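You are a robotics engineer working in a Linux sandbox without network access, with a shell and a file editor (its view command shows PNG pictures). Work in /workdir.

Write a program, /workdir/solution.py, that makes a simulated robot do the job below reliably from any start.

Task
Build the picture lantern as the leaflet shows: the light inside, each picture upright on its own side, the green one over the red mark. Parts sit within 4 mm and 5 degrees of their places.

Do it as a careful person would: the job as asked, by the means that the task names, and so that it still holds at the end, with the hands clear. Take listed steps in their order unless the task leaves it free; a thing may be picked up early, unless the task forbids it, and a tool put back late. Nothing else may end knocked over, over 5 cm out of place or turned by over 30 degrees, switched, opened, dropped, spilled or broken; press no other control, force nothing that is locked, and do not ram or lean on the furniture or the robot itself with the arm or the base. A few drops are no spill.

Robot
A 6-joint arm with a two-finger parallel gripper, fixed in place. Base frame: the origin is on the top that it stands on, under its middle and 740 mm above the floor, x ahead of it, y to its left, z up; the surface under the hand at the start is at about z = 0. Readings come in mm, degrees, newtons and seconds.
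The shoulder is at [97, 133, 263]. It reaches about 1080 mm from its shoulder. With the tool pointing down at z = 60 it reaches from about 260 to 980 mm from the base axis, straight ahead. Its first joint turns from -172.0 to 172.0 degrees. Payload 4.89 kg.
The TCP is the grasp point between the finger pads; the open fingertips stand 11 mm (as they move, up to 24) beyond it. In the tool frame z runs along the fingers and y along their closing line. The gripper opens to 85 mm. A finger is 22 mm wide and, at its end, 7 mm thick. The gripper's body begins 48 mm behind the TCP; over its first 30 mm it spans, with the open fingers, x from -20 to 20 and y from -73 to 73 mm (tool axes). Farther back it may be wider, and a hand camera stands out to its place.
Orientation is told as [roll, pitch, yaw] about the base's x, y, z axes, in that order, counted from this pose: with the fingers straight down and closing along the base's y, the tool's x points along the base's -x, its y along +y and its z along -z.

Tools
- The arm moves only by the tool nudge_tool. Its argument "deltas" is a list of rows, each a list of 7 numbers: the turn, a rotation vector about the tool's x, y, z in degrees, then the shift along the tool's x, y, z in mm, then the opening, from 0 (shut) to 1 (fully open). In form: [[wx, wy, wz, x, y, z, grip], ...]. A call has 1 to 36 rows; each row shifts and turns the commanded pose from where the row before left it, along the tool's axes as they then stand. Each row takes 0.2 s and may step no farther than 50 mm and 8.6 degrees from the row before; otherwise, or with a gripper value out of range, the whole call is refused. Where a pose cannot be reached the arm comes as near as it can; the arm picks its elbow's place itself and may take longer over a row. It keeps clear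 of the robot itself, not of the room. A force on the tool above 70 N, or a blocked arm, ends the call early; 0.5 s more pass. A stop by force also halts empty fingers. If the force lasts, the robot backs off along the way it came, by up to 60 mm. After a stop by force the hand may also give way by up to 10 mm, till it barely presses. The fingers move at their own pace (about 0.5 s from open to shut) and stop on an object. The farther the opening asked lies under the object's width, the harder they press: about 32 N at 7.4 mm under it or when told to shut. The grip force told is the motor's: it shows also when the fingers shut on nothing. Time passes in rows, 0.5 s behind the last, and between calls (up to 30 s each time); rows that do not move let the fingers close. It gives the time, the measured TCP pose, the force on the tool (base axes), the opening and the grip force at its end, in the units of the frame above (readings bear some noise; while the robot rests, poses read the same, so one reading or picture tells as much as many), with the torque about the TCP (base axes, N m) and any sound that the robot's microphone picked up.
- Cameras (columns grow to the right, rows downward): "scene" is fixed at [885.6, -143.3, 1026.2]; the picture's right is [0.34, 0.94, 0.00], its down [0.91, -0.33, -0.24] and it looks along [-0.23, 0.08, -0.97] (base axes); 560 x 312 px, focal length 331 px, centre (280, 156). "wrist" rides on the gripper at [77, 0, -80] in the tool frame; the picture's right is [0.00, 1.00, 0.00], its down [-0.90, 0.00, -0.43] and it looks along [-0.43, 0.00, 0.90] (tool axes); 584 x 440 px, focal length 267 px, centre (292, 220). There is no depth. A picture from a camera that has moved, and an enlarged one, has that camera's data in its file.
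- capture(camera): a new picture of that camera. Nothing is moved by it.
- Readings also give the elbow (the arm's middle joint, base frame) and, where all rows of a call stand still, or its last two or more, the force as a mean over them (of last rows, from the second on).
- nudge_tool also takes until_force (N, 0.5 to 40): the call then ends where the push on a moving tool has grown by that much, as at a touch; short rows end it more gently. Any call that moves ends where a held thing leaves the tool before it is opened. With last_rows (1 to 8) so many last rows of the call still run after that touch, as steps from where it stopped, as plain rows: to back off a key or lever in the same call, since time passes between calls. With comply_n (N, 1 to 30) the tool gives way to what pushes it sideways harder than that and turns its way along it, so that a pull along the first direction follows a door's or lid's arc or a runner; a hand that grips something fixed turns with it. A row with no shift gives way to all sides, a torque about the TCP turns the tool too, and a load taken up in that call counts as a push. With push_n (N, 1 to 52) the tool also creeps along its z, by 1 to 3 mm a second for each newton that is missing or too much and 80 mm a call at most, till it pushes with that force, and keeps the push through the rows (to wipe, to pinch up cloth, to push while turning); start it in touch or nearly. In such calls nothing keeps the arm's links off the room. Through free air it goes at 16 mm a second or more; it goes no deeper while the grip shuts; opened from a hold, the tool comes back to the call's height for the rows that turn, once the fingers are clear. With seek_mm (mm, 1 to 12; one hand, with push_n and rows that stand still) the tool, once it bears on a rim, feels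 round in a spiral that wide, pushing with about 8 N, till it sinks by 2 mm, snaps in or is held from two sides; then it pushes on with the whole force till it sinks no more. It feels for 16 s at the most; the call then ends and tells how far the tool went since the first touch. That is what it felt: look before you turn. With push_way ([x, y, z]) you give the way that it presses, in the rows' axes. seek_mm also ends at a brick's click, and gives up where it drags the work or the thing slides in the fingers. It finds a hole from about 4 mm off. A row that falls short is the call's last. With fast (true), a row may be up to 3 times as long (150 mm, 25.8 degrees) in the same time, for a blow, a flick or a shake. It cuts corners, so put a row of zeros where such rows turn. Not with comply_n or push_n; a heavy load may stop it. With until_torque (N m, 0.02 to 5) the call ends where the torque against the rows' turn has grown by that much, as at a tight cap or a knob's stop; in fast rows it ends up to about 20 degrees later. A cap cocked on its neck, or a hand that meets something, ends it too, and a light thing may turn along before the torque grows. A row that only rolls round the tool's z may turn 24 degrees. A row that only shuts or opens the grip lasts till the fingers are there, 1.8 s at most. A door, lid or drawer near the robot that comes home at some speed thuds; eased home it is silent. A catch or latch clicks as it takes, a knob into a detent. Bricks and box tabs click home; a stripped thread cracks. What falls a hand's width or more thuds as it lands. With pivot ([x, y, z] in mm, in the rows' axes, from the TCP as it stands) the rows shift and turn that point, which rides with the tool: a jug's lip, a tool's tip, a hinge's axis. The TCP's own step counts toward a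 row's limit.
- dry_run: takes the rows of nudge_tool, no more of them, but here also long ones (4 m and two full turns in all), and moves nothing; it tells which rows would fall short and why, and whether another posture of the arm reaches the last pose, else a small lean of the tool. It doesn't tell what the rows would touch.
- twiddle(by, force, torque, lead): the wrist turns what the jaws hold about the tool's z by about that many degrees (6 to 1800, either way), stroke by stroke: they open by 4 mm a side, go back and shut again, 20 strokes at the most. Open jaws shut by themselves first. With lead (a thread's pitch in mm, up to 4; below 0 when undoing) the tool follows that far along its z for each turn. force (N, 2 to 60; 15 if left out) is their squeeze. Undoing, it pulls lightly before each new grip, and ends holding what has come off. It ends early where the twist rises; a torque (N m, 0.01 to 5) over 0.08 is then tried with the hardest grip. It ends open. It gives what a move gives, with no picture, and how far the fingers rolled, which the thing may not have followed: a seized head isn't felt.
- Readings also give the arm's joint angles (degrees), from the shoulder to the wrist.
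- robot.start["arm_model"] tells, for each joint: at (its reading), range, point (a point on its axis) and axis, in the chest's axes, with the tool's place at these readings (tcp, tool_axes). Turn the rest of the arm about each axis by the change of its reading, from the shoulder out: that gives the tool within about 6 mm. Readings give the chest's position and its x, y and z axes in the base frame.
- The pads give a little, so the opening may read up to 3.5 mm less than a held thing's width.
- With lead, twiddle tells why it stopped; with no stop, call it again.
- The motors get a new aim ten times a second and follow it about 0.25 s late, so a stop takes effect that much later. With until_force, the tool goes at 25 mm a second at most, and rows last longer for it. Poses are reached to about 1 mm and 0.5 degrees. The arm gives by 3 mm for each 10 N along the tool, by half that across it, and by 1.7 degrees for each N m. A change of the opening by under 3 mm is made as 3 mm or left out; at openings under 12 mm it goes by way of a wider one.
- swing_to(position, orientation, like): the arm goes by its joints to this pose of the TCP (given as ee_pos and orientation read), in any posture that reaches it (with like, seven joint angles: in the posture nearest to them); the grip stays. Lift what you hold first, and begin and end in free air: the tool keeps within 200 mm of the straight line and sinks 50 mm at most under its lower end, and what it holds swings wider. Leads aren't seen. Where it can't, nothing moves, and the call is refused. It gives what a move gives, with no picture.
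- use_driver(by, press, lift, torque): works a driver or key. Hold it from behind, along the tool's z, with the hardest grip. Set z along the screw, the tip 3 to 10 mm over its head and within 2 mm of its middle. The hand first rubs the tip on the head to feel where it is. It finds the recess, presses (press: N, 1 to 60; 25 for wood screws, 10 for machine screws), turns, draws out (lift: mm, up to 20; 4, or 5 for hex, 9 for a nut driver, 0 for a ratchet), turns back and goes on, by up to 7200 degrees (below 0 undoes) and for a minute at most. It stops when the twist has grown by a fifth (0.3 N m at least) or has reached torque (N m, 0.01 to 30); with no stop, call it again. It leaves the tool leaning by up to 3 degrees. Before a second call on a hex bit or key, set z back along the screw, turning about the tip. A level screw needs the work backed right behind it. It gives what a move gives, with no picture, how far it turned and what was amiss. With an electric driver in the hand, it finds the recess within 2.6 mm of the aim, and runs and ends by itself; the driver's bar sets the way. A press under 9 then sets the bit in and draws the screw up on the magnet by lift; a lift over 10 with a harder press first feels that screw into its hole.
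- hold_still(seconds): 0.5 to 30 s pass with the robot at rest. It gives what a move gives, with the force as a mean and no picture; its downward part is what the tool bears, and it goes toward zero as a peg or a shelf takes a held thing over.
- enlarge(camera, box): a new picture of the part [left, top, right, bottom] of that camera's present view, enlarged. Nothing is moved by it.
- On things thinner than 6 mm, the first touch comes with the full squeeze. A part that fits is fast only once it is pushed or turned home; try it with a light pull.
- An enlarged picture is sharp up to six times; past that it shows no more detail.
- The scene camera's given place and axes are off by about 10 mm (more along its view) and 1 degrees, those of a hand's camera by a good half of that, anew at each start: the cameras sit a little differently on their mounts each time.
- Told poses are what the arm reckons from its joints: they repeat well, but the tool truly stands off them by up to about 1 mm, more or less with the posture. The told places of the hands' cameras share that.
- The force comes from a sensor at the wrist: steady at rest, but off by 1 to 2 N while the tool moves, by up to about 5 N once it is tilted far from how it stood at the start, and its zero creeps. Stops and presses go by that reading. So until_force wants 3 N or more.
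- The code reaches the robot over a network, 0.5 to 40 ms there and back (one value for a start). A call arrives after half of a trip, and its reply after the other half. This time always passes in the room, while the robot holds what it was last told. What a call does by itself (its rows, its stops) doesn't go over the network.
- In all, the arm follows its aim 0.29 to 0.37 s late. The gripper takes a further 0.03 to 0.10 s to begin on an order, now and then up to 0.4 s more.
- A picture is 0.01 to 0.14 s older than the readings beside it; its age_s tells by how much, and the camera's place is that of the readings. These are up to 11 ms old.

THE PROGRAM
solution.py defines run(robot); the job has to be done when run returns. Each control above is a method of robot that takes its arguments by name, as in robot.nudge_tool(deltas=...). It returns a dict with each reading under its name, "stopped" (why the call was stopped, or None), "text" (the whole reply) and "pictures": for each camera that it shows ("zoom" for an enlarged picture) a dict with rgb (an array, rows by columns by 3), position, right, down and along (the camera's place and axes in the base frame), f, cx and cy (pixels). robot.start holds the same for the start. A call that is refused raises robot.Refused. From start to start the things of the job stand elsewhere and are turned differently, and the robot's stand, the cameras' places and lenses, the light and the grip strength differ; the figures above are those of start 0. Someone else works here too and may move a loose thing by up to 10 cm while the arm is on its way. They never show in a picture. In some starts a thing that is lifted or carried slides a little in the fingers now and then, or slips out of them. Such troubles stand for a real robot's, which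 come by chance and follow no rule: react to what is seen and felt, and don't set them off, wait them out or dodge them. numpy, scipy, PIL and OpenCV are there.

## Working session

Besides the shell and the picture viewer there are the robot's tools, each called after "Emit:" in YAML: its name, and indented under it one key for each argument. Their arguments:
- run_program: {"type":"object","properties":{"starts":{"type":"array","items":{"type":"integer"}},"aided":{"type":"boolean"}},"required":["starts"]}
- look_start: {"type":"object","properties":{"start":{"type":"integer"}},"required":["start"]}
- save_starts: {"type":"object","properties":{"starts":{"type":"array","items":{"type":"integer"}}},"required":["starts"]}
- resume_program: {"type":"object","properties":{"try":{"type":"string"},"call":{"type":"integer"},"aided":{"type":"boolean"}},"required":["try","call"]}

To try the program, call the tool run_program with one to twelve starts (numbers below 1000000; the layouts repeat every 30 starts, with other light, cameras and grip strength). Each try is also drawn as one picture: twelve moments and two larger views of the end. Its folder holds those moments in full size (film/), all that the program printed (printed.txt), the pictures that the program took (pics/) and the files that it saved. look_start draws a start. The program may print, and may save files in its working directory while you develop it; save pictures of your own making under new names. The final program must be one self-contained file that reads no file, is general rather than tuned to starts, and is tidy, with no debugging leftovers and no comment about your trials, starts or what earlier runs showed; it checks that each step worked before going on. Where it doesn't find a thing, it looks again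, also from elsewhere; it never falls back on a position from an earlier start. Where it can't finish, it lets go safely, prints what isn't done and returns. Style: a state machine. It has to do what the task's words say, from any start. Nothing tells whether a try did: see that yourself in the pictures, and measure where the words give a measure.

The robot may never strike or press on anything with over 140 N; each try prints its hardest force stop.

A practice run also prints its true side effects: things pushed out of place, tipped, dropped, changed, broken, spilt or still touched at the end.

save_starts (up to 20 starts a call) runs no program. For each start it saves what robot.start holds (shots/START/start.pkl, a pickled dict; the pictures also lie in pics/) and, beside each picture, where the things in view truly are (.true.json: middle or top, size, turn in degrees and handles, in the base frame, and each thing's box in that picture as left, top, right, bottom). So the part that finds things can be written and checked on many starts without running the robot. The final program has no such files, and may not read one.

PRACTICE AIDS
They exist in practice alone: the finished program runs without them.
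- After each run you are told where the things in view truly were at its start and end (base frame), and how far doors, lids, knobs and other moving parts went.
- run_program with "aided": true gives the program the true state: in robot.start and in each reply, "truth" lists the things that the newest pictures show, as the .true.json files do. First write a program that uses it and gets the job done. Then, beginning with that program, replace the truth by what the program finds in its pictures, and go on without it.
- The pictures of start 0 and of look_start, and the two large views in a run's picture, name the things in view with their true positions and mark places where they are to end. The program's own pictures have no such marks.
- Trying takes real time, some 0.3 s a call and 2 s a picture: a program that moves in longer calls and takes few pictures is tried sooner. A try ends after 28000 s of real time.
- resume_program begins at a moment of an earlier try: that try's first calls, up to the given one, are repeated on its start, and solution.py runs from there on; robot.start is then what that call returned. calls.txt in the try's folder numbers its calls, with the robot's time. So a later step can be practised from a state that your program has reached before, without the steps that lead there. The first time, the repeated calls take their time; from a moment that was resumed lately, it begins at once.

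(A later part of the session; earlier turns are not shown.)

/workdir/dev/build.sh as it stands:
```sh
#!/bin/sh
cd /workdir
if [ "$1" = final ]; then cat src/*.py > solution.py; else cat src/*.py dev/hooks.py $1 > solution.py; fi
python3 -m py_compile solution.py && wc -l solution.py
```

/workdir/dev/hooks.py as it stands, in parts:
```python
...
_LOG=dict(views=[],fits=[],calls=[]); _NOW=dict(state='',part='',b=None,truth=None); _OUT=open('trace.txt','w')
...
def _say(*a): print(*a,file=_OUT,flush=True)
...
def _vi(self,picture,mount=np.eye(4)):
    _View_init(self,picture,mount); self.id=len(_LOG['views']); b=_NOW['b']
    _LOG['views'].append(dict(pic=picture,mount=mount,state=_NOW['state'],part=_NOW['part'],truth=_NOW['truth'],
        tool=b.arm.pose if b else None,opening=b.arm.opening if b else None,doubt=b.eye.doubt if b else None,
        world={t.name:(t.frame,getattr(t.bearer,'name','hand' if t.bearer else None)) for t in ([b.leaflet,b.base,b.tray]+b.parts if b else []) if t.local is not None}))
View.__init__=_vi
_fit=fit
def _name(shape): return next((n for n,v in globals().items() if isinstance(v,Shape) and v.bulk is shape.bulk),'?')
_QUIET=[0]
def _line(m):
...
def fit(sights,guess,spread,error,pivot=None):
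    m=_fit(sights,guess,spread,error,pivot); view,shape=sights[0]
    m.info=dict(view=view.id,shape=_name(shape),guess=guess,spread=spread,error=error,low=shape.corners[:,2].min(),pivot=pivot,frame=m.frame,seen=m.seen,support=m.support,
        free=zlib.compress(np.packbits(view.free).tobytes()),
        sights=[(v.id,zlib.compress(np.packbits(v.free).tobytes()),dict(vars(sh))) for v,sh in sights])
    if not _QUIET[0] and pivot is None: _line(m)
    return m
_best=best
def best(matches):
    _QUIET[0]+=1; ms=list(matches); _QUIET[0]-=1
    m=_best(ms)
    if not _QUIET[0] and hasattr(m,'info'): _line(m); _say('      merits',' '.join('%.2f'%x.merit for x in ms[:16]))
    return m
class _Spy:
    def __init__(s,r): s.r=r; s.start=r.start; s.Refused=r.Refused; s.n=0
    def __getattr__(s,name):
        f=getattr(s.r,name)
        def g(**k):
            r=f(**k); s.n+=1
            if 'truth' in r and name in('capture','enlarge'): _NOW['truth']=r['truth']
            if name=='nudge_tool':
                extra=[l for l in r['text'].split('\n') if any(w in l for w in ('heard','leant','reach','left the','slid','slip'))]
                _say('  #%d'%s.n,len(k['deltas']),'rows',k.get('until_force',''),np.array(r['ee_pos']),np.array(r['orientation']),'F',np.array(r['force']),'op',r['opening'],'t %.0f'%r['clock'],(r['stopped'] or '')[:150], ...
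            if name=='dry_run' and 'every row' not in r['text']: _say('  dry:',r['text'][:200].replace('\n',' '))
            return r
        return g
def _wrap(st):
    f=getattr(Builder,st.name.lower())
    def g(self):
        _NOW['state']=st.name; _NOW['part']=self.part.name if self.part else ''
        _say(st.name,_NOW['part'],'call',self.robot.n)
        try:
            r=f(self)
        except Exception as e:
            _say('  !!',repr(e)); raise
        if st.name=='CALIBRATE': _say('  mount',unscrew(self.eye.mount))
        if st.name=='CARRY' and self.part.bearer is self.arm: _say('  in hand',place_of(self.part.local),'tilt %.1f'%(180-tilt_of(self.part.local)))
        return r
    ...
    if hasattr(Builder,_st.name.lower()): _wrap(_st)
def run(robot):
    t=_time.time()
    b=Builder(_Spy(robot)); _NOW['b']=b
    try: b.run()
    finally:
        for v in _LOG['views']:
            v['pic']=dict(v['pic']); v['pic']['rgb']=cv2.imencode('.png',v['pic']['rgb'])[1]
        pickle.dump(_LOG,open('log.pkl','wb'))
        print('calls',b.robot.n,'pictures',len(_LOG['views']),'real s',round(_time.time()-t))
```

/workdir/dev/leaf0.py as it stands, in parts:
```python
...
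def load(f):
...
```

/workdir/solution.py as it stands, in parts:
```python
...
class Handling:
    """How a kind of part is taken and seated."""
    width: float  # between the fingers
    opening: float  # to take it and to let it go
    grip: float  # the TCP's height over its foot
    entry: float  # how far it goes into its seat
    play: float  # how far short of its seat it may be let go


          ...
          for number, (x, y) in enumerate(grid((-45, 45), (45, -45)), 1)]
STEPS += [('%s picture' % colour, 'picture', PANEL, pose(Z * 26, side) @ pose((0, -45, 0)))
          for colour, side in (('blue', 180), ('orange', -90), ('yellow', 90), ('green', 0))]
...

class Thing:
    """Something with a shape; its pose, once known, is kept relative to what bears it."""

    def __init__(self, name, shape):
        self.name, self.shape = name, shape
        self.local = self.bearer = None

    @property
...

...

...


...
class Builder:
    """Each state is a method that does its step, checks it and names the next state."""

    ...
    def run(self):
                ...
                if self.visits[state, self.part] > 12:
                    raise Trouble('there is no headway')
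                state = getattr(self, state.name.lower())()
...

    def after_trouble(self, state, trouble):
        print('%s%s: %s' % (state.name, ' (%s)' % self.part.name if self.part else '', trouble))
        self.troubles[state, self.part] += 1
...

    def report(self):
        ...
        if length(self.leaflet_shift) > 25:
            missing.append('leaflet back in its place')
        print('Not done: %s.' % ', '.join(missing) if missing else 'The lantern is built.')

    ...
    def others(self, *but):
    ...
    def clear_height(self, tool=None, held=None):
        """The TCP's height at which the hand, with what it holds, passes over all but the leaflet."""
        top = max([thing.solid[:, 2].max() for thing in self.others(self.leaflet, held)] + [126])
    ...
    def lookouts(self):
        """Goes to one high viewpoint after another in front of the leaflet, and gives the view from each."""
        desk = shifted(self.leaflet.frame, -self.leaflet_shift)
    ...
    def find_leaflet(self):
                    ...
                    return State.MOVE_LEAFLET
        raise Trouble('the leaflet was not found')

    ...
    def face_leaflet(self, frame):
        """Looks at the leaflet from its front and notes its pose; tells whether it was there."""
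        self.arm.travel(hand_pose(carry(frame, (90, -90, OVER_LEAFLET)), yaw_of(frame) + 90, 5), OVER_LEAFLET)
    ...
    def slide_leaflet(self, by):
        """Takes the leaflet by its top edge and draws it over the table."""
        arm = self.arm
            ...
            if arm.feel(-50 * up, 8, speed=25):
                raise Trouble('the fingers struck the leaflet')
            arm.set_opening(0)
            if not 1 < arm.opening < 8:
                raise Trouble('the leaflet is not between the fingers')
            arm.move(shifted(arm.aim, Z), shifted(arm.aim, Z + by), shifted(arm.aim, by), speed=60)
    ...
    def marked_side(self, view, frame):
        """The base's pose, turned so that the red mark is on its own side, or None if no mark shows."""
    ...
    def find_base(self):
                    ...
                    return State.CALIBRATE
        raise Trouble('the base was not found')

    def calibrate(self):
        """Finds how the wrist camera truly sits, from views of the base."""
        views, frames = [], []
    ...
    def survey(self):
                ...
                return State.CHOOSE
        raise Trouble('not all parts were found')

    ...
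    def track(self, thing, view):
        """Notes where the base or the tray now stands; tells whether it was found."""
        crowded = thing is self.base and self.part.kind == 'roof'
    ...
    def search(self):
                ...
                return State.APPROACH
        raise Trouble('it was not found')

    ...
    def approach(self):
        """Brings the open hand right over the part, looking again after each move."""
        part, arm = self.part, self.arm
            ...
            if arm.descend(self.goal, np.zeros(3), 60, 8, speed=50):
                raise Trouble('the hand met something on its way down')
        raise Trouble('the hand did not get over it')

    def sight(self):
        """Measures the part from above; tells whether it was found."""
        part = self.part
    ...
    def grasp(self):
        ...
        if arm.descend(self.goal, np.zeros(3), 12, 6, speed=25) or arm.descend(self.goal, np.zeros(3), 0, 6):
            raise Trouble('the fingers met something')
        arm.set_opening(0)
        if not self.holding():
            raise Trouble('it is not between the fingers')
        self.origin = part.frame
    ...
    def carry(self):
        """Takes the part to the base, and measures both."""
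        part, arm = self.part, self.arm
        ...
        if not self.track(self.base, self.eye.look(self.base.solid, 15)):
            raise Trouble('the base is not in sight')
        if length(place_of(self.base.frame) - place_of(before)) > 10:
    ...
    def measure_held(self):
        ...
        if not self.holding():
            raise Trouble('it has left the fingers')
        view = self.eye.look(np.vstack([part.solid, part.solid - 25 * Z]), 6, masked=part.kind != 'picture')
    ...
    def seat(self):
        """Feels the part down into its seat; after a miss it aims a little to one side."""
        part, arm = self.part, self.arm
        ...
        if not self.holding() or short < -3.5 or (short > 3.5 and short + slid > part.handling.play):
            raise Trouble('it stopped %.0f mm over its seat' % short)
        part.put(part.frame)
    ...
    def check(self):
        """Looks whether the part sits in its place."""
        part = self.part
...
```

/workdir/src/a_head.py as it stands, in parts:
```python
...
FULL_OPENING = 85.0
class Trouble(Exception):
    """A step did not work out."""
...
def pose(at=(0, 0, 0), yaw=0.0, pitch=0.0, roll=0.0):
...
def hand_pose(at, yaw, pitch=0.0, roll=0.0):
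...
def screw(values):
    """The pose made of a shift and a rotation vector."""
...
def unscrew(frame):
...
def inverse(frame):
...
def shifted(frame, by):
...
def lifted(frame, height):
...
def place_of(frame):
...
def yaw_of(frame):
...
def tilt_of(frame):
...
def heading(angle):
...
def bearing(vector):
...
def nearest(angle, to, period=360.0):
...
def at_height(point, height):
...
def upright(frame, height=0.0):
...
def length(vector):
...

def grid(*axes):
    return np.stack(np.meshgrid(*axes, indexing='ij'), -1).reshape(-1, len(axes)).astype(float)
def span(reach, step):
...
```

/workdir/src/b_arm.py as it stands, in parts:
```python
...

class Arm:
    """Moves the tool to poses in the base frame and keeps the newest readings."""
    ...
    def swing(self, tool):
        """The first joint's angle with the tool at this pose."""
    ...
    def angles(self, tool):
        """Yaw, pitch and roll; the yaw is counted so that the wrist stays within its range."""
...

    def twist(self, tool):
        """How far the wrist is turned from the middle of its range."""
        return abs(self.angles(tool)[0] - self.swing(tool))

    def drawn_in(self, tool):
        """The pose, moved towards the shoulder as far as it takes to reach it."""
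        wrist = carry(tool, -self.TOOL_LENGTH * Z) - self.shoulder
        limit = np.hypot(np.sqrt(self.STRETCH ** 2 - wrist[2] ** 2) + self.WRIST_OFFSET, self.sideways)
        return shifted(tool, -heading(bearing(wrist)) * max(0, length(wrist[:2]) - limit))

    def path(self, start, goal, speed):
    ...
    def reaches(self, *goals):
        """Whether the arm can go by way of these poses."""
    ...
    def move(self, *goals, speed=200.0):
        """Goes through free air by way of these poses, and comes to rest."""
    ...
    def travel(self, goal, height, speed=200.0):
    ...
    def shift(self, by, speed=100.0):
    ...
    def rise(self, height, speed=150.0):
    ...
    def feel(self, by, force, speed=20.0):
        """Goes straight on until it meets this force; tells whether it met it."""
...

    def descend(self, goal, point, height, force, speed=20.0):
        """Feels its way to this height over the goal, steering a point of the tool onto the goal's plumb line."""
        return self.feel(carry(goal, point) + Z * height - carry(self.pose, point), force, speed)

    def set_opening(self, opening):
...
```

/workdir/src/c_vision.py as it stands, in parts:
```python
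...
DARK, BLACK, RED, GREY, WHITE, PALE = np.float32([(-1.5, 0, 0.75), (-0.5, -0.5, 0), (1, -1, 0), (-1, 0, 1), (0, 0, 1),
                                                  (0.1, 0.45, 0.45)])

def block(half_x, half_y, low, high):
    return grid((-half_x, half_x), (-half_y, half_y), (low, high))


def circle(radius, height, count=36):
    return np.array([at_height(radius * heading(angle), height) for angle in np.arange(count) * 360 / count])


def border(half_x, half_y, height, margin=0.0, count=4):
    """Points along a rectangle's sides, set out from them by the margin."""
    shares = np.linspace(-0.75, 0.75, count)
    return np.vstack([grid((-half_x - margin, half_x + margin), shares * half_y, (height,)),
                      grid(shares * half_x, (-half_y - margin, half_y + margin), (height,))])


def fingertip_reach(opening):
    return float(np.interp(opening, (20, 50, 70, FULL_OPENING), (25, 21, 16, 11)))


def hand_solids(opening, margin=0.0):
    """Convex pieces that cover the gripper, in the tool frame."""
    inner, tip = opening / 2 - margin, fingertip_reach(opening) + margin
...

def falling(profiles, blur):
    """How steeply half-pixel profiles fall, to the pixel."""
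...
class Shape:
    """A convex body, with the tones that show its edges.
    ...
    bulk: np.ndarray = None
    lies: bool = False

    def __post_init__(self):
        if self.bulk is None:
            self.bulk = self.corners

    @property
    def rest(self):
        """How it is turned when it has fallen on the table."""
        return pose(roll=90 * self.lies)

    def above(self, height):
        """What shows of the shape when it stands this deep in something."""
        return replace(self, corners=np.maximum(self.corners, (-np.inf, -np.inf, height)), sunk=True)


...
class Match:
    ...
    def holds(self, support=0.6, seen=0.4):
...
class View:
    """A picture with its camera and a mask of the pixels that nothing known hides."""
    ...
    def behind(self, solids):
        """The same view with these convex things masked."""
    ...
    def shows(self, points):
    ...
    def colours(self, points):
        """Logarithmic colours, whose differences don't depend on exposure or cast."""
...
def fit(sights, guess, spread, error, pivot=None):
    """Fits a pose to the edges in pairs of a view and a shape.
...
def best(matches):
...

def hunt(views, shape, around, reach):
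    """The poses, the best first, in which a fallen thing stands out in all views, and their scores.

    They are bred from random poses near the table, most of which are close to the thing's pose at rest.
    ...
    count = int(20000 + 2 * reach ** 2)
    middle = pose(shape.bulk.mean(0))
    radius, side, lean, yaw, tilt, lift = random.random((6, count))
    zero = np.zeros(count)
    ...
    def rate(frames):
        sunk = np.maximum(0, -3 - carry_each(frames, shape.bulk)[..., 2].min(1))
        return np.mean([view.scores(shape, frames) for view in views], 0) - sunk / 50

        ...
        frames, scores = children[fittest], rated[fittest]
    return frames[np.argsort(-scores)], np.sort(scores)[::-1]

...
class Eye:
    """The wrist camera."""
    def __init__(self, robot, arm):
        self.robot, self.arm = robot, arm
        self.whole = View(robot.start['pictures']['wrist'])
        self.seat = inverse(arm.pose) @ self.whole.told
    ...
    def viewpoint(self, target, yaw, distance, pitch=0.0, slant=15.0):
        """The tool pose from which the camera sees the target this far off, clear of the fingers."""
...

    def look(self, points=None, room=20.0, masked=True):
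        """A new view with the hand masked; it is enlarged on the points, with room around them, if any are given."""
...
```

View /workdir/dev/m.png

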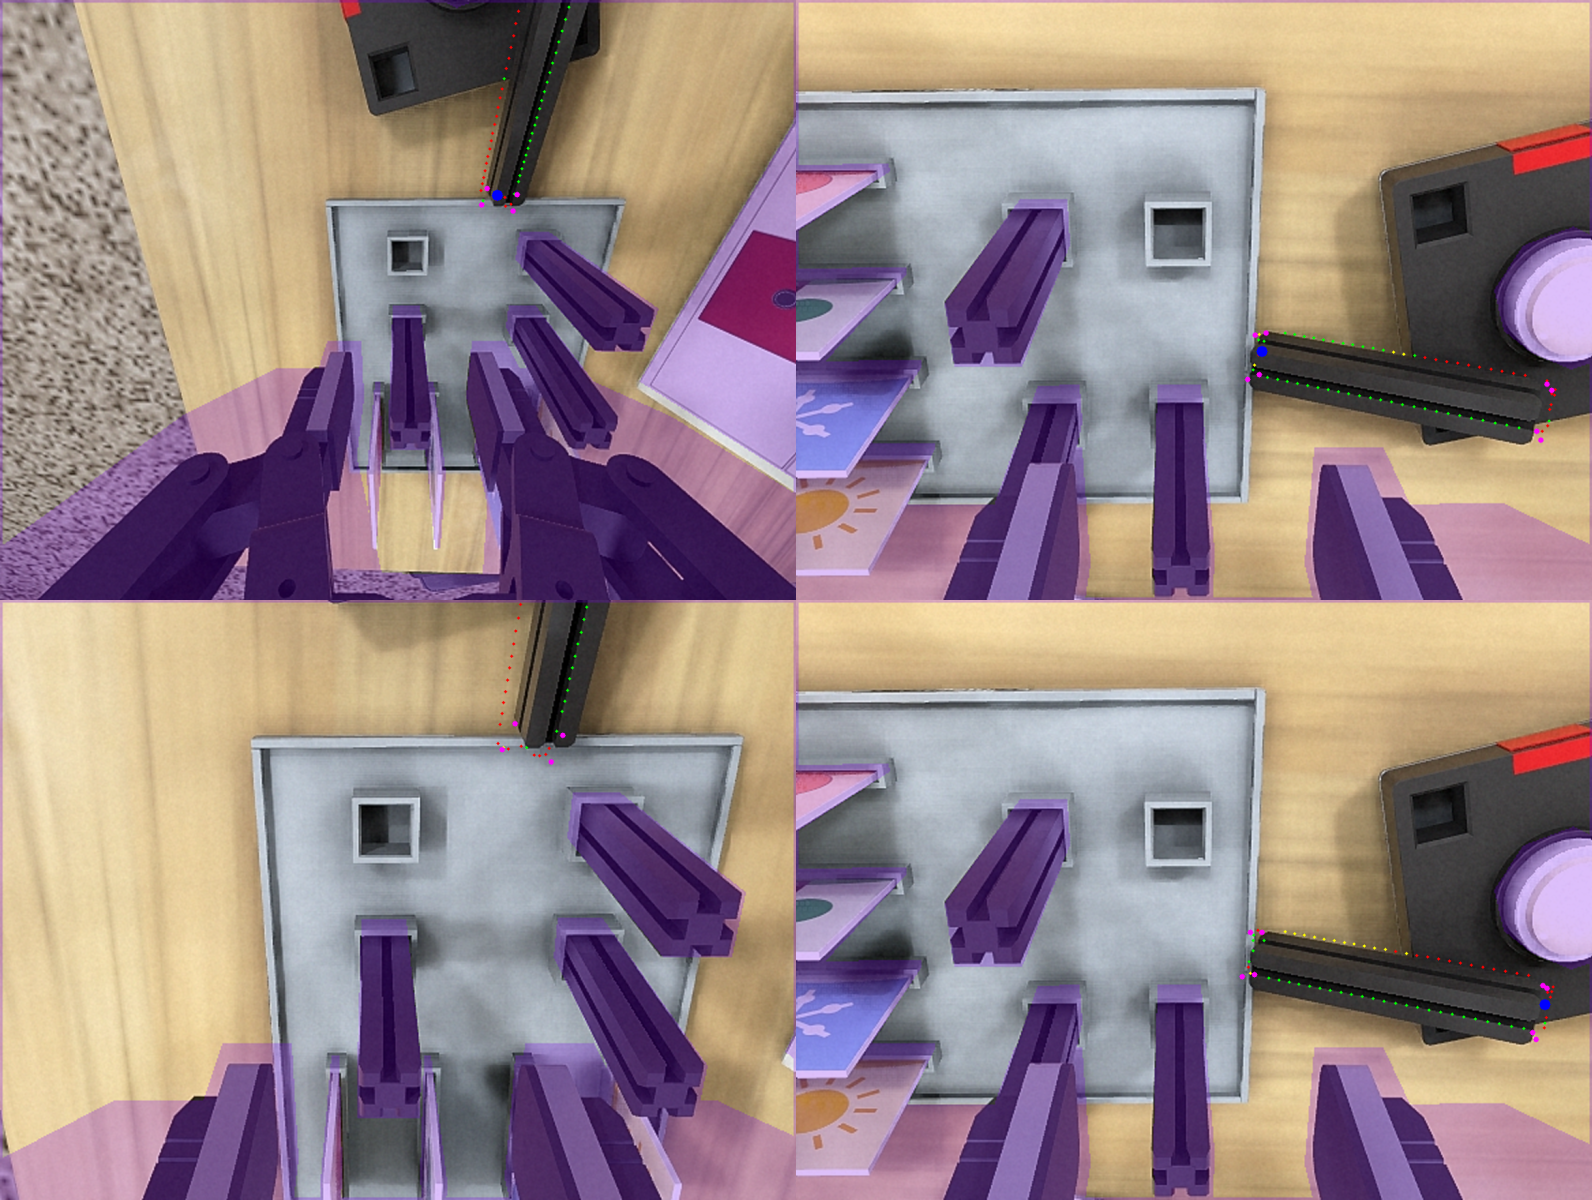

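```bash
cd /workdir && mkdir -p dev/old1 && cp src/*.py dev/old1/ && python3 - <<'E'
p='src/a_head.py'; s=open(p).read()
s=s.replace('''def grid(*axes):''','''def unit(vector):
    return vector / length(vector)


def grid(*axes):''')
s=s.rstrip('\n')+'''


def block(half_x, half_y, low, high):
    return grid((-half_x, half_x), (-half_y, half_y), (low, high))


def gap(boxes, others, most=20.0):
    """How far apart two sets of boxes are at least, up to most; each box is given by its corners as in block."""
    apart = np.maximum(boxes.min(1)[:, None] - others.max(1), others.min(1) - boxes.max(1)[:, None]).max(2)
    pairs = [side[index] for side, index in zip((boxes, others), np.nonzero(apart < most))]
    edges = [side[:, (4, 2, 1)] - side[:, :1] for side in pairs]
    axes = np.hstack(edges + [np.cross(edges[0][:, :, None], edges[1][:, None]).reshape(-1, 9, 3)])
    sizes = np.linalg.norm(axes, axis=2)
    first, second = (side @ axes.swapaxes(1, 2) for side in pairs)
    along = np.maximum(first.min(1) - second.max(1), second.min(1) - first.max(1)) / np.maximum(sizes, 1e-3)
    return np.where(sizes > 1e-3, along, -np.inf).max(1).min(initial=most)


'''
open(p,'w').write(s)

p='src/c_vision.py'; s=open(p).read()
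s=s.replace('''def block(half_x, half_y, low, high):
    return grid((-half_x, half_x), (-half_y, half_y), (low, high))


''','')
i=s.index('def fingertip_reach'); j=s.index('def falling(')
hand=s[i:j]; s=s[:i]+s[j:]
s=s.replace("""    lies: bool = False

""","""    boxes: list = None
    lies: bool = False

""",1)
s=s.replace("""            self.bulk = self.corners
""","""            self.bulk = self.corners
        if self.boxes is None:
            self.boxes = [grid(*zip(self.bulk.min(0), self.bulk.max(0)))]

    @property
    def middle(self):
        return (self.bulk.min(0) + self.bulk.max(0)) / 2
""")
s=s.replace("    middle = pose(shape.bulk.mean(0))\n","    middle = pose(shape.middle)\n")
s=s.replace("        return np.mean([view.scores(shape, frames) for view in views], 0) - sunk / 50","        return standing_out(views, shape, frames) - sunk / 50")
s=s.replace('''def hunt(views, shape, around, reach):
    """The poses, the best first, in which a fallen thing stands out in all views, and their scores.
''','''def standing_out(views, shape, frames):
    """The score of each pose in the views that show it best."""
    scores = np.sort([view.scores(shape, frames) for view in views], 0)[::-1]
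    return np.average(scores, 0, (1, 1, 0.3)[:len(views)])


def hunt(views, shape, around, reach):
    """A dozen poses, the best first, in which a fallen thing stands out in the views.
''')
s=s.replace("    return frames[np.argsort(-scores)], np.sort(scores)[::-1]","    return list(frames[np.argsort(-scores)])")
open(p,'w').write(s)

p='src/b_arm.py'; s=open(p).read()
hand=hand.replace('''    return float(np.interp(opening, (20, 50, 70, FULL_OPENING), (25, 21, 16, 11)))''','''    """How far the fingertips, which swing on links, stand beyond the TCP."""
    return float(np.sqrt(57.0 ** 2 - (opening / 2 - 5.9) ** 2) - 32.7)''').replace('cover the gripper, in the tool frame','cover the gripper in a picture, in the tool frame')
hand+='''def hand_boxes(opening):
    """Boxes that hold the gripper and its camera, in the tool frame."""
    half, tip = opening / 2, fingertip_reach(opening)
    finger = [grid((-11, 11), (half, half + 8), (-48, tip)), grid((-14, 14), (half + 5, half + 20), (-48, tip - 18)),
              grid((-20, 20), (0, half + 32), (-48, min(tip - 42, -24)))]
    body = [block(20, 73, -78, -48), block(45, 73, -200, -78), grid((0, 100), (-30, 30), (-130, -60))]
    return np.array(finger + [box * (1, -1, 1) for box in finger] + body)


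'''
s=s.replace("class Arm:",hand+"class Arm:")
s=s.replace('''    def twist(self, tool):
        """How far the wrist is turned from the middle of its range."""
        return abs(self.angles(tool)[0] - self.swing(tool))

    def drawn_in(self, tool):
        """The pose, moved towards the shoulder as far as it takes to reach it."""
        wrist = carry(tool, -self.TOOL_LENGTH * Z) - self.shoulder
        limit = np.hypot(np.sqrt(self.STRETCH ** 2 - wrist[2] ** 2) + self.WRIST_OFFSET, self.sideways)
        return shifted(tool, -heading(bearing(wrist)) * max(0, length(wrist[:2]) - limit))
''','''    def wrist(self, tool):
        """The frame at the tool's root, with x towards the forearm's end and y along the elbow's axis."""
        across = heading(self.swing(tool) + 90)
        back = unit(np.cross(across, tool[:3, 2]))
        frame = pose(carry(tool, -self.TOOL_LENGTH * Z))
        frame[:3, :3] = np.column_stack([back, across, np.cross(back, across)])
        return frame

    def twist(self, tool):
        """How far the last joint is turned from the middle of its range."""
        return np.degrees(np.arccos(np.clip(self.wrist(tool)[:3, 0] @ tool[:3, 0], -1, 1)))

    def overreach(self, tool):
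        """How much too far from the shoulder the pose is."""
        forearm = carry(self.wrist(tool), (self.WRIST_OFFSET, -self.sideways, 0)) - self.shoulder
        return length(forearm[:2]) - np.sqrt(self.STRETCH ** 2 - forearm[2] ** 2)

    def drawn_in(self, tool):
        """The pose, moved towards the shoulder as far as it takes to reach it."""
        return shifted(tool, -heading(self.swing(tool)) * max(0, self.overreach(tool)))

    def boxes(self, tool, opening):
        """Boxes that hold the hand and the wrist."""
        joints = [block(55, 55, -55, 55), grid((45, 155), (-self.sideways - 50, 55), (-55, 55))]
        return np.vstack([carry(tool, hand_boxes(opening)), carry(self.wrist(tool), joints)])
''')
s=s.replace('''    def descend(self, goal, point, height, force, speed=20.0):
        """Feels its way to this height over the goal, steering a point of the tool onto the goal's plumb line."""
        return self.feel(carry(goal, point) + Z * height - carry(self.pose, point), force, speed)
''','''    def steer(self, goal, force, speed=20.0, point=(0, 0, 0)):
        """Feels its way towards the goal, without turning, so that a point of the tool gets to its place there."""
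        return self.feel(carry(goal, point) - carry(self.pose, point), force, speed)
''')
open(p,'w').write(s)
E
cat > src/d_things.py <<'E'


# ------------------------------------------------------------------ things
# Each thing's frame lies under its middle, at its foot.

def rounded_square(half, radius, heights):
    corner = [(half - radius) * (X + Y) + radius * heading(angle) for angle in (0, 45, 90)]
    return np.vstack([carry(pose(Z * height, yaw), corner) for height in heights for yaw in (0, 90, 180, 270)])


def post_pairs():
    """Points in a post and points around it."""
    shaft = grid((-7, 7), (-7, 7), np.linspace(6, 114, 7))
    ends = grid((-7, 7), (-7, 7), (4, 116))
    beyond = np.sign(ends[:, 2:] - 60) * Z
    return (np.vstack([shaft, shaft, ends, ends]),
            np.vstack([shaft * (2, 2, 1), shaft * (3.2, 3.2, 1), ends + 12 * beyond, ends + 24 * beyond]))


def panel_pairs():
    """Points on a picture's background, and points beside it, on its motif and on the band along its foot."""
    sides, top = grid((-1, 1), (0,), (26, 44, 62, 80)), grid((-30, -15, 15, 30), (0,), (90,))
    band, motif = grid(np.linspace(-33, 33, 6), (0,), (6,)), grid((-2, 2), (0,), (47, 51))
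    pairs = [(grid((-32, 32), (0,), (22, 25, 28)), band + Z * rise) for rise in (-2, 3)]
    pairs.append((grid((-31, 31), (0,), (24, 80)), motif))
    for margin in (2.5, 7):
        pairs += [(sides * (39 - margin, 1, 1), sides * (39 + margin, 1, 1)), (top - Z * margin, top + Z * margin)]
    return map(np.vstack, zip(*pairs))


def tray_boxes():
    """The tray's floor, rim, post holders and picture slots."""
    return ([block(130, 100, 0, TRAY_FLOOR)]
            + [block(130, 1.5, 0, 9.5) + side * 98.5 * Y for side in (-1, 1)]
            + [block(1.5, 100, 0, 9.5) + side * 128.5 * X for side in (-1, 1)]
            + [carry(holder, block(14, 14, 0, 18)) for holder in POST_HOLDERS]
            + [carry(slot, block(43, 5, 0, 14)) for slot in PANEL_SLOTS])


TABLE = block(2000, 2000, -500, 0)
TRAY_FLOOR = 4.0
POST_HOLDERS = [pose((x, y, TRAY_FLOOR)) for x in (-95, -37) for y in (-45, 45)]
PANEL_SLOTS = [pose((66, y, TRAY_FLOOR)) for y in (-69, -23, 23, 69)]
RED_MARK = grid((-10, 0, 10), (-59,), (26,))
BOARD = pose((0, -20.5, 136), roll=59.3)
BOARD_CORNERS = carry(BOARD, grid((-210, 210), (-150, 150), (0,)))

LEAFLET = Shape(BOARD_CORNERS, (WHITE,), WHITE, carry(BOARD, border(210, 150, 0, -14, 10)),
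                carry(BOARD, border(210, 150, 0, 18, 10)), contrast=0.3, period=360,
                bulk=np.vstack([BOARD_CORNERS, grid((-210, 210), (97,), (0,))]),
                boxes=[carry(BOARD, block(210, 150, -10, 0))])
BASE = Shape(rounded_square(63, 4, (0, 26)), (GREY,), DARK, border(63, 63, 26, -8), border(63, 63, 14, 13),
             contrast=0.8, sunk=True, bulk=block(63, 63, 0, 26))
TRAY = Shape(block(130, 100, 0, 9.5), (GREY,), GREY, border(130, 100, 6, -10, 6), border(130, 100, 4, 12, 6),
             contrast=0.3, period=180, sunk=True, boxes=tray_boxes())
LIGHT = Shape(np.vstack([circle(25, 2), circle(25, 16.3), circle(21.3, 20)]), (WHITE, GREY), WHITE,
              circle(15, 22, 12), circle(36, 10, 12), contrast=0.3, period=15,
              bulk=np.vstack([circle(27, 0, 8), circle(25, 24, 8)]))
LIGHT_TOP = replace(LIGHT, corners=np.vstack([circle(24.6, 17.5), circle(21.3, 22)]))
ROOF = Shape(block(66, 66, 8, 11.5), (RED,), RED, border(66, 66, 16, -10), border(66, 66, 10, 10), contrast=0.7,
             bulk=np.vstack([block(66, 66, 0, 12), grid((-12, 12), (-12, 12), (60,))]))
POST = Shape(np.vstack([block(10, 10, 0, 117), block(9, 9, 117, 120)]), (BLACK,), BLACK, *post_pairs(),
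             contrast=0.6, dim=70, grooved=True, bulk=block(10, 10, 0, 120), lies=True)
PANEL = Shape(block(39, 1.5, 0, 90), (WHITE, GREY, 0.5 * BLACK), PALE, *panel_pairs(), contrast=0.2, period=180,
              side_points=6, boxes=[block(39, 3.5, 0, 90)], lies=True)


@dataclass(frozen=True, eq=False)
class Grasp:
    """A way to take a part."""
    local: np.ndarray  # the tool's pose in the part's frame
    width: float  # of the part between the fingers
    opening: float  # to take it and to let it go
    cost: float
    sideways: bool = False
    fall: float = 0.0  # how far the part may be left to slide into its seat, where the fingers can't follow


def top_grasps(height, width, opening, period, pitches=(0,)):
    return [Grasp(hand_pose(Z * height, yaw, pitch), width, opening, abs(pitch) / 3)
            for yaw in np.arange(0, 360, period) for pitch in pitches]


def side_grasps(heights, width, opening, yaws, bite, fall=0.0):
    """Grasps for a fallen part; the fingertips come from one side and reach beyond its middle by the bite."""
    grasps = []
    for height, yaw, side, slant in itertools.product(heights, yaws, (-1, 1), range(30, 151, 15)):
        tool = hand_pose((0, 0, 0), 0, side * slant)
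        tip = carry(tool, grid((-11, 11), (0,), (fingertip_reach(width),)))
        tool = shifted(tool, (-side * (bite + (side * tip[:, 0]).min()), 0, height - tip[:, 2].mean()))
        grasps.append(Grasp(pose(yaw=yaw) @ tool, width, opening, 10 + abs(height - heights[0]) / 30, True, fall))
    return grasps


@dataclass(frozen=True, eq=False)
class Kind:
    """How a kind of part is taken and seated."""
    grasps: list
    entry: float  # how far it goes into its seat
    play: float  # how far short of its seat it may be let go
    slant: float  # of the camera's line to the base, past the held part


LIGHTS = Kind(top_grasps(30, 50, 72, 15), entry=7, play=3, slant=7)
POSTS = Kind(top_grasps(106, 20, 40, 90) + side_grasps((94, 78, 60, 42, 26), 20, 40, (0, 90, 180, 270), 8),
             entry=20, play=16, slant=7)
PICTURES = Kind(top_grasps(81, 3, 16, 180, (0, 10, -10, 20, -20, 40, -40))
                + side_grasps((69, 57, 45, 33, 21, 13), 78, FULL_OPENING, (90, 270), 0.5, fall=55),
                entry=100, play=25, slant=9)
ROOFS = Kind(top_grasps(63, 24, 52, 90), entry=8, play=3.5, slant=-11)

# Each picture's side of the base, whose red mark is towards -y; its hue; the tone of its background.
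SIDES = {'blue': (180, (-1, 0, 1), GREY), 'orange': (-90, (2, -1, -1), PALE), 'yellow': (90, (1, 1, -2), PALE),
         'green': (0, (-1, 2, -1), PALE)}


class Thing:
    """Something with a shape; its pose, once known, is kept relative to what bears it."""

    def __init__(self, name, shape):
        self.name, self.shape = name, shape
        self.local = self.bearer = None

    @property
    def frame(self):
        return self.local if self.bearer is None else self.bearer.frame @ self.local

    @property
    def solid(self):
        return carry(self.frame, self.shape.bulk)

    def put(self, frame, bearer=None):
        self.bearer = bearer
        self.local = frame if bearer is None else inverse(bearer.frame) @ frame


class Part(Thing):
    """A part of the lantern, with its seat on the base and the pose that it was last taken or missed from."""

    def __init__(self, name, kind, shape, seat):
        super().__init__(name, shape)
        self.kind, self.seat = kind, seat
        self.origin = None

    def showing(self, frame):
        """What shows of it where it rests at this pose."""
        if self.kind is LIGHTS:
            return LIGHT_TOP
        return self.shape.above(20) if self.shape.lies and tilt_of(frame) < 15 else self.shape

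    def seats(self):
        return [self.seat @ pose(yaw=yaw) for yaw in np.arange(0, 360, self.shape.period)]


class Scene:
    """What is known of the things on the table. The parts are listed in the order of the leaflet's steps."""

    def __init__(self):
        self.leaflet, self.base, self.tray = Thing('leaflet', LEAFLET), Thing('base', BASE), Thing('tray', TRAY)
        self.light = Part('light', LIGHTS, LIGHT, pose(Z * 26))
        self.posts = [Part('post %d' % number, POSTS, POST, pose((x, y, 6)))
                      for number, (x, y) in enumerate(grid((-45, 45), (45, -45)), 1)]
        self.pictures = [Part('%s picture' % colour, PICTURES, replace(PANEL, tone=tone),
                              pose(Z * 26, side) @ pose(-45 * Y)) for colour, (side, _, tone) in SIDES.items()]
        self.roof = Part('roof', ROOFS, ROOF, pose(Z * 118))
        self.parts = [self.light, *self.posts, *self.pictures, self.roof]

    def known(self, *but):
        things = [self.leaflet, self.base, self.tray] + self.parts
        return [thing for thing in things if thing.local is not None and thing not in but]

    def hiding(self, view, *but):
        """The view with all known things masked but these and the tray."""
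        return view.behind(thing.solid for thing in self.known(self.tray, *but))

    def obstacles(self, *but):
        return np.vstack([[TABLE]] + [carry(thing.frame, thing.shape.boxes) for thing in self.known(*but)])

    def sits(self, part, frame):
        """Whether the part is in its place at this pose."""
        middle = pose(part.shape.middle)
        offs = [unscrew(inverse(self.base.frame @ seat @ middle) @ frame @ middle) for seat in part.seats()]
        turn = slice(3, 5 if part.kind is LIGHTS else 6)
        return any(length(off[:3]) < 3.8 and length(off[turn]) < 4.5 for off in offs)
E
cat > src/e_plan.py <<'E'


# ---------------------------------------------------------------- planning

def slant_of(tool):
    return 180 - tilt_of(tool)


def way_out(tool):
    """The steepest way up that keeps the open fingers beside what lies between them."""
    return unit(Z - tool[:3, 1] * tool[2, 1])


class Planner:
    """Chooses grasps, seats and ways that are within reach and keep the hand clear of the known things."""

    MOST_SLANT = 65.0
    SWEEP = np.array([0, 12, 28, 50, 80.0])

    def __init__(self, arm, scene):
        self.arm, self.scene = arm, scene

    def clear_height(self, goal=None):
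        """The TCP's height at which the hand, with what it holds, passes over all but the leaflet."""
        held = [part for part in self.scene.parts if part.bearer is self.arm]
        top = max([126] + [thing.solid[:, 2].max() for thing in self.scene.known(self.scene.leaflet, *held)])
        points = np.vstack([*hand_boxes(10)] + [carry(part.local, part.shape.bulk) for part in held])
        tools = [self.arm.aim] if goal is None else [self.arm.aim, goal]
        return top + 24 - min((points @ tool[2, :3]).min() for tool in tools)

    def route(self, goal):
        return self.arm.route(goal, self.clear_height(goal))

    def passable(self, *goals):
        """Whether the arm can go by way of these poses, past the leaflet."""
        arm, leaflet = self.arm, self.scene.leaflet
        poses = [step for start, goal in zip((arm.aim,) + goals, goals) for step in arm.path(start, goal, 300)]
        boxes = np.vstack([arm.boxes(tool, 40) for tool in poses])
        return gap(boxes, carry(leaflet.frame, LEAFLET.boxes)) > 5 and arm.reaches(*goals)

    def usable(self, tool):
        arm = self.arm
        return slant_of(tool) < self.MOST_SLANT and arm.twist(tool) < arm.MOST_TWIST and arm.overreach(tool) < 15

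    def effort(self, tool):
        return self.arm.twist(tool) / 60 + (slant_of(tool) / 35) ** 2

    def clearance(self, part, grasp, tool, up, lowest):
        """How far the hand stays from all but the part, open or shut, from a height over this pose upwards."""
        opened = self.arm.boxes(tool, grasp.opening) + (lowest + self.SWEEP)[:, None, None, None] * up
        shut = self.arm.boxes(tool, grasp.width) + lowest * up
        return gap(np.vstack([*opened, shut]), self.scene.obstacles(part))

    def picks(self, part, frame, grasps):
        """The grasps that can take the part at this pose, each with its cost."""
        for grasp in grasps:
            tool = frame @ grasp.local
            if not self.usable(tool) or abs(tool[2, 1]) > 0.75:
                continue
            own = gap(carry(grasp.local, hand_boxes(grasp.opening)), np.array(part.shape.boxes))
            room = self.clearance(part, grasp, tool, way_out(tool), 4)
            if min(own, room) > 2.5 if grasp.sideways else room > -2:
                yield grasp.cost + self.effort(tool) + max(0, 12 - room) / 2, grasp

    def seats(self, part, grasp, in_hand):
        """The turns in which the part can be seated, the best first, each with the height at which to stop."""
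        base, options = self.scene.base.frame, []
        for seat in part.seats():
            tool = base @ seat @ inverse(in_hand)
            if not self.usable(tool):
                continue
            stops = np.arange(0, grasp.fall + 1, 2.5)
            stop = next((stop for stop in stops
                         if not grasp.sideways or self.clearance(part, grasp, tool, Z, stop) > 2.5), None)
            if stop is not None:
                outward = tool[:3, 0] @ (place_of(tool) - place_of(base)) > 1
                aside = outward if part.kind is POSTS else part.kind is PICTURES and seat[0, :2] @ part.seat[0, :2] < 0
                options.append((self.effort(tool) + 5 * (aside and not grasp.sideways) + stop / 10, seat, stop))
        return sorted(options, key=lambda option: option[0])

    def grasp(self, part, failed):
        """The best grasp within reach; one with which the part can go straight to its seat comes first."""
        options = []
        for cost, grasp in self.picks(part, part.frame, part.kind.grasps):
            onward = self.seats(part, grasp, inverse(grasp.local))[0:1] if grasp.sideways else [(0,)]
            options.append((cost + (onward[0][0] if onward else 25) + 8 * failed[grasp], grasp))
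        for _, grasp in sorted(options, key=lambda option: option[0]):
            tool = part.frame @ grasp.local
            if self.passable(*self.route(lifted(tool, self.clear_height(tool))), tool, shifted(tool, Z * 125)):
                return grasp
        return None

    def seat(self, part, grasp):
        """The held part's seat on the base and the height at which to stop, or None."""
        for _, seat, stop in self.seats(part, grasp, part.local):
            if self.passable(*self.route(self.scene.base.frame @ seat @ inverse(part.local))):
                return seat, stop
        return None

    def resting_place(self, part, grasp, spots):
        """A pose on one of these spots in which the held part can be laid down, and then be taken to its seat."""
        onward = [each for each in part.kind.grasps if each.sideways and self.seats(part, each, inverse(each.local))]
        options = []
        for spot, turn, side in itertools.product(spots, span(90, 30), np.arange(0, 360, part.shape.period)):
            frame = pose(spot, bearing(spot) + 90 + turn) @ part.shape.rest @ pose(-part.shape.middle, side)
            frame = shifted(frame, -Z * carry(frame, part.shape.bulk)[:, 2].min())
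            tool = frame @ inverse(part.local)
            if self.usable(tool):
                options.append((self.effort(tool) + abs(turn) / 60 + length(spot - self.arm.place) / 100, frame, tool))
        for _, frame, tool in sorted(options, key=lambda option: option[0]):
            if (self.clearance(part, grasp, tool, Z, 15) > 5 and any(self.picks(part, frame, onward))
                    and self.passable(*self.route(tool))):
                return frame
        raise Trouble('there is no room to lay it down')
E
cat > src/f_task.py <<'E'


# ----------------------------------------------------------- state machine

class State(Enum):
    FIND_LEAFLET = auto()
    MOVE_LEAFLET = auto()
    FIND_BASE = auto()
    CALIBRATE = auto()
    SURVEY = auto()
    CHOOSE = auto()
    SEARCH = auto()
    APPROACH = auto()
    GRASP = auto()
    CARRY = auto()
    SEAT = auto()
    CHECK = auto()
    LAY_DOWN = auto()
    RECOVER = auto()
    RETURN_LEAFLET = auto()
    GIVE_UP = auto()
    DONE = auto()


OVER_LEAFLET = 430.0
OVER_PARTS = 175.0
SHOULDER_SWEEP = 250.0
ON_TABLE = (20, 20, 0, 0, 0, 10)
SEAT_AIMS = [0 * X, 0 * X, 1.5 * X, -1.5 * X, 1.5 * Y, -1.5 * Y, 3 * X, -3 * X]


class Builder:
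    """Each state is a method that does its step, checks it and names the next state."""

    def __init__(self, robot):
        self.robot = robot
        self.arm = Arm(robot)
        self.eye = Eye(robot, self.arm)
        self.scene = Scene()
        self.plan = Planner(self.arm, self.scene)
        self.leaflet_shift = np.zeros(3)
        self.part = None  # the one being worked on
        self.grip = None  # the Grasp chosen for it
        self.taken = None  # its pose in the hand when the fingers shut
        self.goal = None  # the tool's pose to take it or to seat it
        self.stop = 0.0  # how far over its seat it is let go
        self.lost_at = None  # where to look for it first
        self.bare_spots = []
        self.visits, self.troubles, self.failed = Counter(), Counter(), Counter()

    def run(self):
        state = State.FIND_LEAFLET
        while state is not State.DONE:
            self.visits[state, self.part] += 1
            try:
                if self.visits[state, self.part] > 30:
                    raise Trouble('there is no headway')
                state = getattr(self, state.name.lower())()
            except (Trouble, self.robot.Refused) as trouble:
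                state = self.after_trouble(state, trouble)
        self.report()

    def after_trouble(self, state, trouble):
        print('%s%s: %s' % (state.name, ' (%s)' % self.part.name if self.part else '', trouble))
        self.troubles[state, self.part] += 1
        if self.troubles[state, self.part] >= (len(SEAT_AIMS) if self.part else 4):
            return State.DONE if state in (State.GIVE_UP, State.RETURN_LEAFLET) else State.GIVE_UP
        return State.RECOVER if self.part and state is not State.GIVE_UP else state

    def report(self):
        missing = [part.name for part in self.scene.parts if part.bearer is not self.scene.base]
        if length(self.leaflet_shift) > 25:
            missing.append('leaflet back in its place')
        print('Not done: %s.' % ', '.join(missing) if missing else 'The lantern is built.')

    # ---- the leaflet, which may stand where the shoulder has to swing

    def find_leaflet(self):
        self.arm.rise(OVER_LEAFLET)
        for view in self.first_views():
            for match in spot(view, LEAFLET, 500 * X, 600, 20, (30, 30, 20, 2, 2, 10))[:1]:
                if self.face_leaflet(upright(match.frame)):
                    return State.MOVE_LEAFLET
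        raise Trouble('the leaflet was not found')

    def first_views(self):
        yield View(self.robot.capture(camera='scene')['pictures']['scene'])
        for turn in (120, 40, -40, -120):
            self.arm.move(hand_pose(self.arm.place, self.arm.swing(self.arm.aim) + turn))
            yield self.eye.look()

    def face_leaflet(self, frame):
        """Looks at the leaflet from its front and notes its pose; tells whether it was there."""
        self.arm.travel(hand_pose(carry(frame, (90, -90, OVER_LEAFLET)), yaw_of(frame) + 90, 5), OVER_LEAFLET)
        spread = (20, 20, self.eye.doubt, 1, 1, 10)
        for match in spot(self.eye.look(), LEAFLET, place_of(frame), 140, 10, spread, yaw_of(frame) + span(30, 4)):
            self.scene.leaflet.put(upright(match.frame))
            return True
        return False

    def slide_leaflet(self, by):
        """Takes the leaflet by its top edge and draws it over the table."""
        arm, leaflet = self.arm, self.scene.leaflet
        board = leaflet.frame @ BOARD
        up = board[:3, 1]
        grip = hand_pose(carry(board, (100, 156, -1.5)), yaw_of(leaflet.frame), roll=-30)
        arm.asked_opening = 60
        arm.move(shifted(grip, Z * 110), shifted(grip, up * 50))
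        start = arm.place
        try:
            if arm.feel(-50 * up, 8, speed=25):
                raise Trouble('the fingers struck the leaflet')
            arm.set_opening(0)
            if not 1 < arm.opening < 8:
                raise Trouble('the leaflet is not between the fingers')
            arm.move(shifted(arm.aim, Z), shifted(arm.aim, Z + by), shifted(arm.aim, by), speed=60)
        finally:
            moved = at_height(arm.place - start + 50 * up, 0) * (arm.asked_opening == 0)
            self.leaflet_shift += moved
            leaflet.put(shifted(leaflet.frame, moved))
            arm.set_opening(60)
            arm.move(shifted(arm.aim, up * 60), shifted(arm.aim, up * 60 + Z * 110))
            arm.asked_opening = FULL_OPENING

    def move_leaflet(self):
        frame = self.scene.leaflet.frame
        upper_part = carry(frame @ BOARD, grid(np.linspace(-210, 210, 15), (70, 110, 150), (0,))) - self.arm.shoulder
        away = heading(yaw_of(frame) + 15)
        for distance in range(0, 200, 10):
            if np.linalg.norm((upper_part + distance * away)[:, :2], axis=1).min() > SHOULDER_SWEEP:
                break
        if distance <= (20 if self.leaflet_shift.any() else 0):
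            return State.FIND_BASE
        self.slide_leaflet((distance + 10) * away)
        return State.MOVE_LEAFLET if self.face_leaflet(self.scene.leaflet.frame) else State.FIND_LEAFLET

    def return_leaflet(self):
        self.part = None
        if length(self.leaflet_shift) <= 10:
            return State.DONE
        if not self.face_leaflet(self.scene.leaflet.frame):
            raise Trouble('the leaflet was not found')
        self.slide_leaflet(-self.leaflet_shift)
        return State.RETURN_LEAFLET

    # ---- finding things

    def lookouts(self):
        """Goes to one high viewpoint after another in front of the leaflet, and gives the view from each."""
        leaflet = self.scene.leaflet
        desk = shifted(leaflet.frame, -self.leaflet_shift)
        for along, ahead, turn in ((0, 300, -90), (60, 380, 90), (-200, 330, -90), (250, 280, -90)):
            target = carry(desk, (along, -ahead, 0))
            for distance in (620, 520):
                tool = self.eye.viewpoint(target, yaw_of(desk) + turn, distance, pitch=-4 if turn < 0 else 15)
                if self.arm.reaches(*self.arm.route(tool, OVER_LEAFLET)):
                    self.arm.travel(tool, OVER_LEAFLET)
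                    yield target, self.eye.look().behind([leaflet.solid])
                    break

    def find_base(self):
        for target, view in self.lookouts():
            for match in spot(view, BASE, target, 500, 10, ON_TABLE):
                frame = marked_side(view, match.frame)
                if frame is not None:
                    self.scene.base.put(frame)
                    return State.CALIBRATE
        raise Trouble('the base was not found')

    def calibrate(self):
        """Finds how the wrist camera truly sits, from views of the base."""
        base, views, frames = self.scene.base, [], []
        first = nearest(yaw_of(base.frame), self.arm.swing(hand_pose(place_of(base.frame), 0)) - 90, 90)
        for turn, aside, height in ((90, 90, 280), (0, 0, 180), (90, -55, 180), (180, 0, 180)):
            over = pose(place_of(base.frame), first + turn)
            self.arm.travel(hand_pose(carry(over, (35, aside, height)), first + turn), OVER_PARTS)
            views.append(self.eye.look(base.solid, 25))
            matches = spot(views[-1], BASE, place_of(over), 40, 5, (20, 20, 10, 1, 1, 10),
                           yaw_of(base.frame) + span(8, 4), count=2)
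            if not matches:
                return State.FIND_BASE
            frames.append(matches[0].frame)
        mount, match = calibrate(views, BASE, frames)
        frame = marked_side(views[1], match.frame)
        if frame is None or not match.holds():
            return State.FIND_BASE
        self.eye.mount, self.eye.doubt = mount, 1.0
        base.put(frame)
        return State.SURVEY

    def survey(self):
        scene = self.scene
        for target, view in self.lookouts():
            if scene.tray.local is None:
                self.find_tray(view, target)
            for part in (scene.roof, scene.light):
                if part.local is None:
                    part.put(self.find_standing(part, view, target, 700))
            if all(part.local is not None for part in scene.parts):
                return State.CHOOSE
        raise Trouble('not all parts were found')

    def find_tray(self, view, around):
        """Finds the tray that bears the posts, and which picture stands in which of its slots."""
        scene = self.scene
        frames = [match.frame @ pose(yaw=turn) for match in spot(view, TRAY, around, 600, 10, ON_TABLE, count=4)
                  for turn in (0, 180)]
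        for frame in [frame for frame in frames if bears_posts(view, frame)][:1]:
            view = self.eye.look(carry(frame, block(130, 100, 0, 100)), 10)
            frame = fit([(view, TRAY)], frame, ON_TABLE, 5).frame
            slots = slots_by_colour(view, frame)
            if slots:
                scene.tray.put(frame)
                for part, place in zip(scene.posts + scene.pictures, POST_HOLDERS + slots):
                    part.put(frame @ place, scene.tray)

    def find_standing(self, part, view, around, reach):
        """The pose of the light or the roof where it stands on the table or on a tray, or None."""
        light = part.kind is LIGHTS
        matches = spot(self.scene.hiding(view, part), part.showing(np.eye(4)), at_height(around, 2), reach,
                       6 if light else 10, (20, 20, 2, 0, 0, 0 if light else 10), count=10)
        return next((match.frame for match in matches if match.holds(0.8, 0.6)), None)

    def track(self, thing, view):
        """Notes where the base or the tray now stands; tells whether it was found."""
        scene = self.scene
        posts = scene.posts if thing is scene.base and self.part is scene.roof else []

        def refit(frame, error):
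            before = thing.frame
            thing.put(frame)
            sights = [(scene.hiding(view, thing, scene.base), thing.shape)]
            sights += [(scene.hiding(view, post), replace(POST.above(20), offset=place_of(post.seat)))
                       for post in posts]
            match = fit(sights, frame, (5, 5, 0, 0, 0, 2), error)
            thing.put(match.frame if match.holds(0.6, 0.15) else before)
            return match.holds(0.6, 0.15)

        if refit(thing.frame, 4):
            return True
        view = self.eye.look()
        yaws = yaw_of(thing.frame) + span(40, 4)
        return any(refit(frame, 10) for _, frame in view.search(thing.shape, place_of(thing.frame), 130, 6, yaws))

    def search(self):
        """Looks for a part that is not where it was: over the whole table, then from three sides, then closely."""
        part, scene = self.part, self.scene
        self.arm.asked_opening = FULL_OPENING
        self.forget()
        target, view = next(self.lookouts(), (None, None))
        if view is None:
            raise Trouble('the table can not be overlooked')
        for thing in (scene.base, scene.tray):
            self.track(thing, view)
        self.bare_spots = bare_spots(scene.hiding(view), place_of(scene.base.frame))
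        frame = None if part.shape.lies else self.find_standing(part, view, target, 700)
        if frame is None or self.troubles[State.SEARCH, part] % 2:
            places = [self.lost_at] + [place_of(thing.frame) for thing in (scene.base, scene.tray)] + [target]
            frame = self.locate(at_height(places[self.troubles[State.SEARCH, part] % 4], 0), 250).frame
        match = self.locate(carry(frame, part.shape.middle), 30)
        if not match.holds(0.55, 0.3):
            raise Trouble('it was not found')
        if scene.sits(part, match.frame):
            part.put(scene.base.frame @ part.seat, scene.base)
            return State.CHOOSE
        part.put(match.frame)
        return State.APPROACH

    def forget(self):
        """Gives up the part's pose, and notes where to look for it."""
        part = self.part
        if part.local is not None:
            if part.bearer is not self.arm:
                part.origin = part.frame
            back = place_of(part.origin) - place_of(part.frame)
            self.lost_at = place_of(part.frame) + back * 50 / max(length(back[:2]), 100)
            part.put(None)

    def views_of(self, target, reach):
        """Views from three sides of what lies within reach of the target."""
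        arm, views = self.arm, []
        for turn in (-110, 0, 110)[::1 if arm.angles(arm.aim)[0] < arm.swing(arm.aim) else -1]:
            for distance in 260 + reach + np.array([0, 100, 200]):
                tool = self.eye.viewpoint(target, arm.swing(hand_pose(target, 0)) + turn, distance, slant=17)
                route = self.plan.route(arm.drawn_in(tool))
                if self.plan.passable(*route):
                    arm.move(*route)
                    views.append(self.scene.hiding(self.eye.look(target, reach + 65), self.scene.base))
                    break
        if len(views) < 2:
            raise Trouble('the camera does not get there')
        return views

    def locate(self, around, reach):
        """The best Match for the lost part within reach of a point, however it lies."""
        part, views = self.part, self.views_of(around, reach)
        matches = []
        for guess in hunt(views, part.shape, at_height(around, 0), reach) + [part.origin,
                                                                            self.scene.base.frame @ part.seat]:
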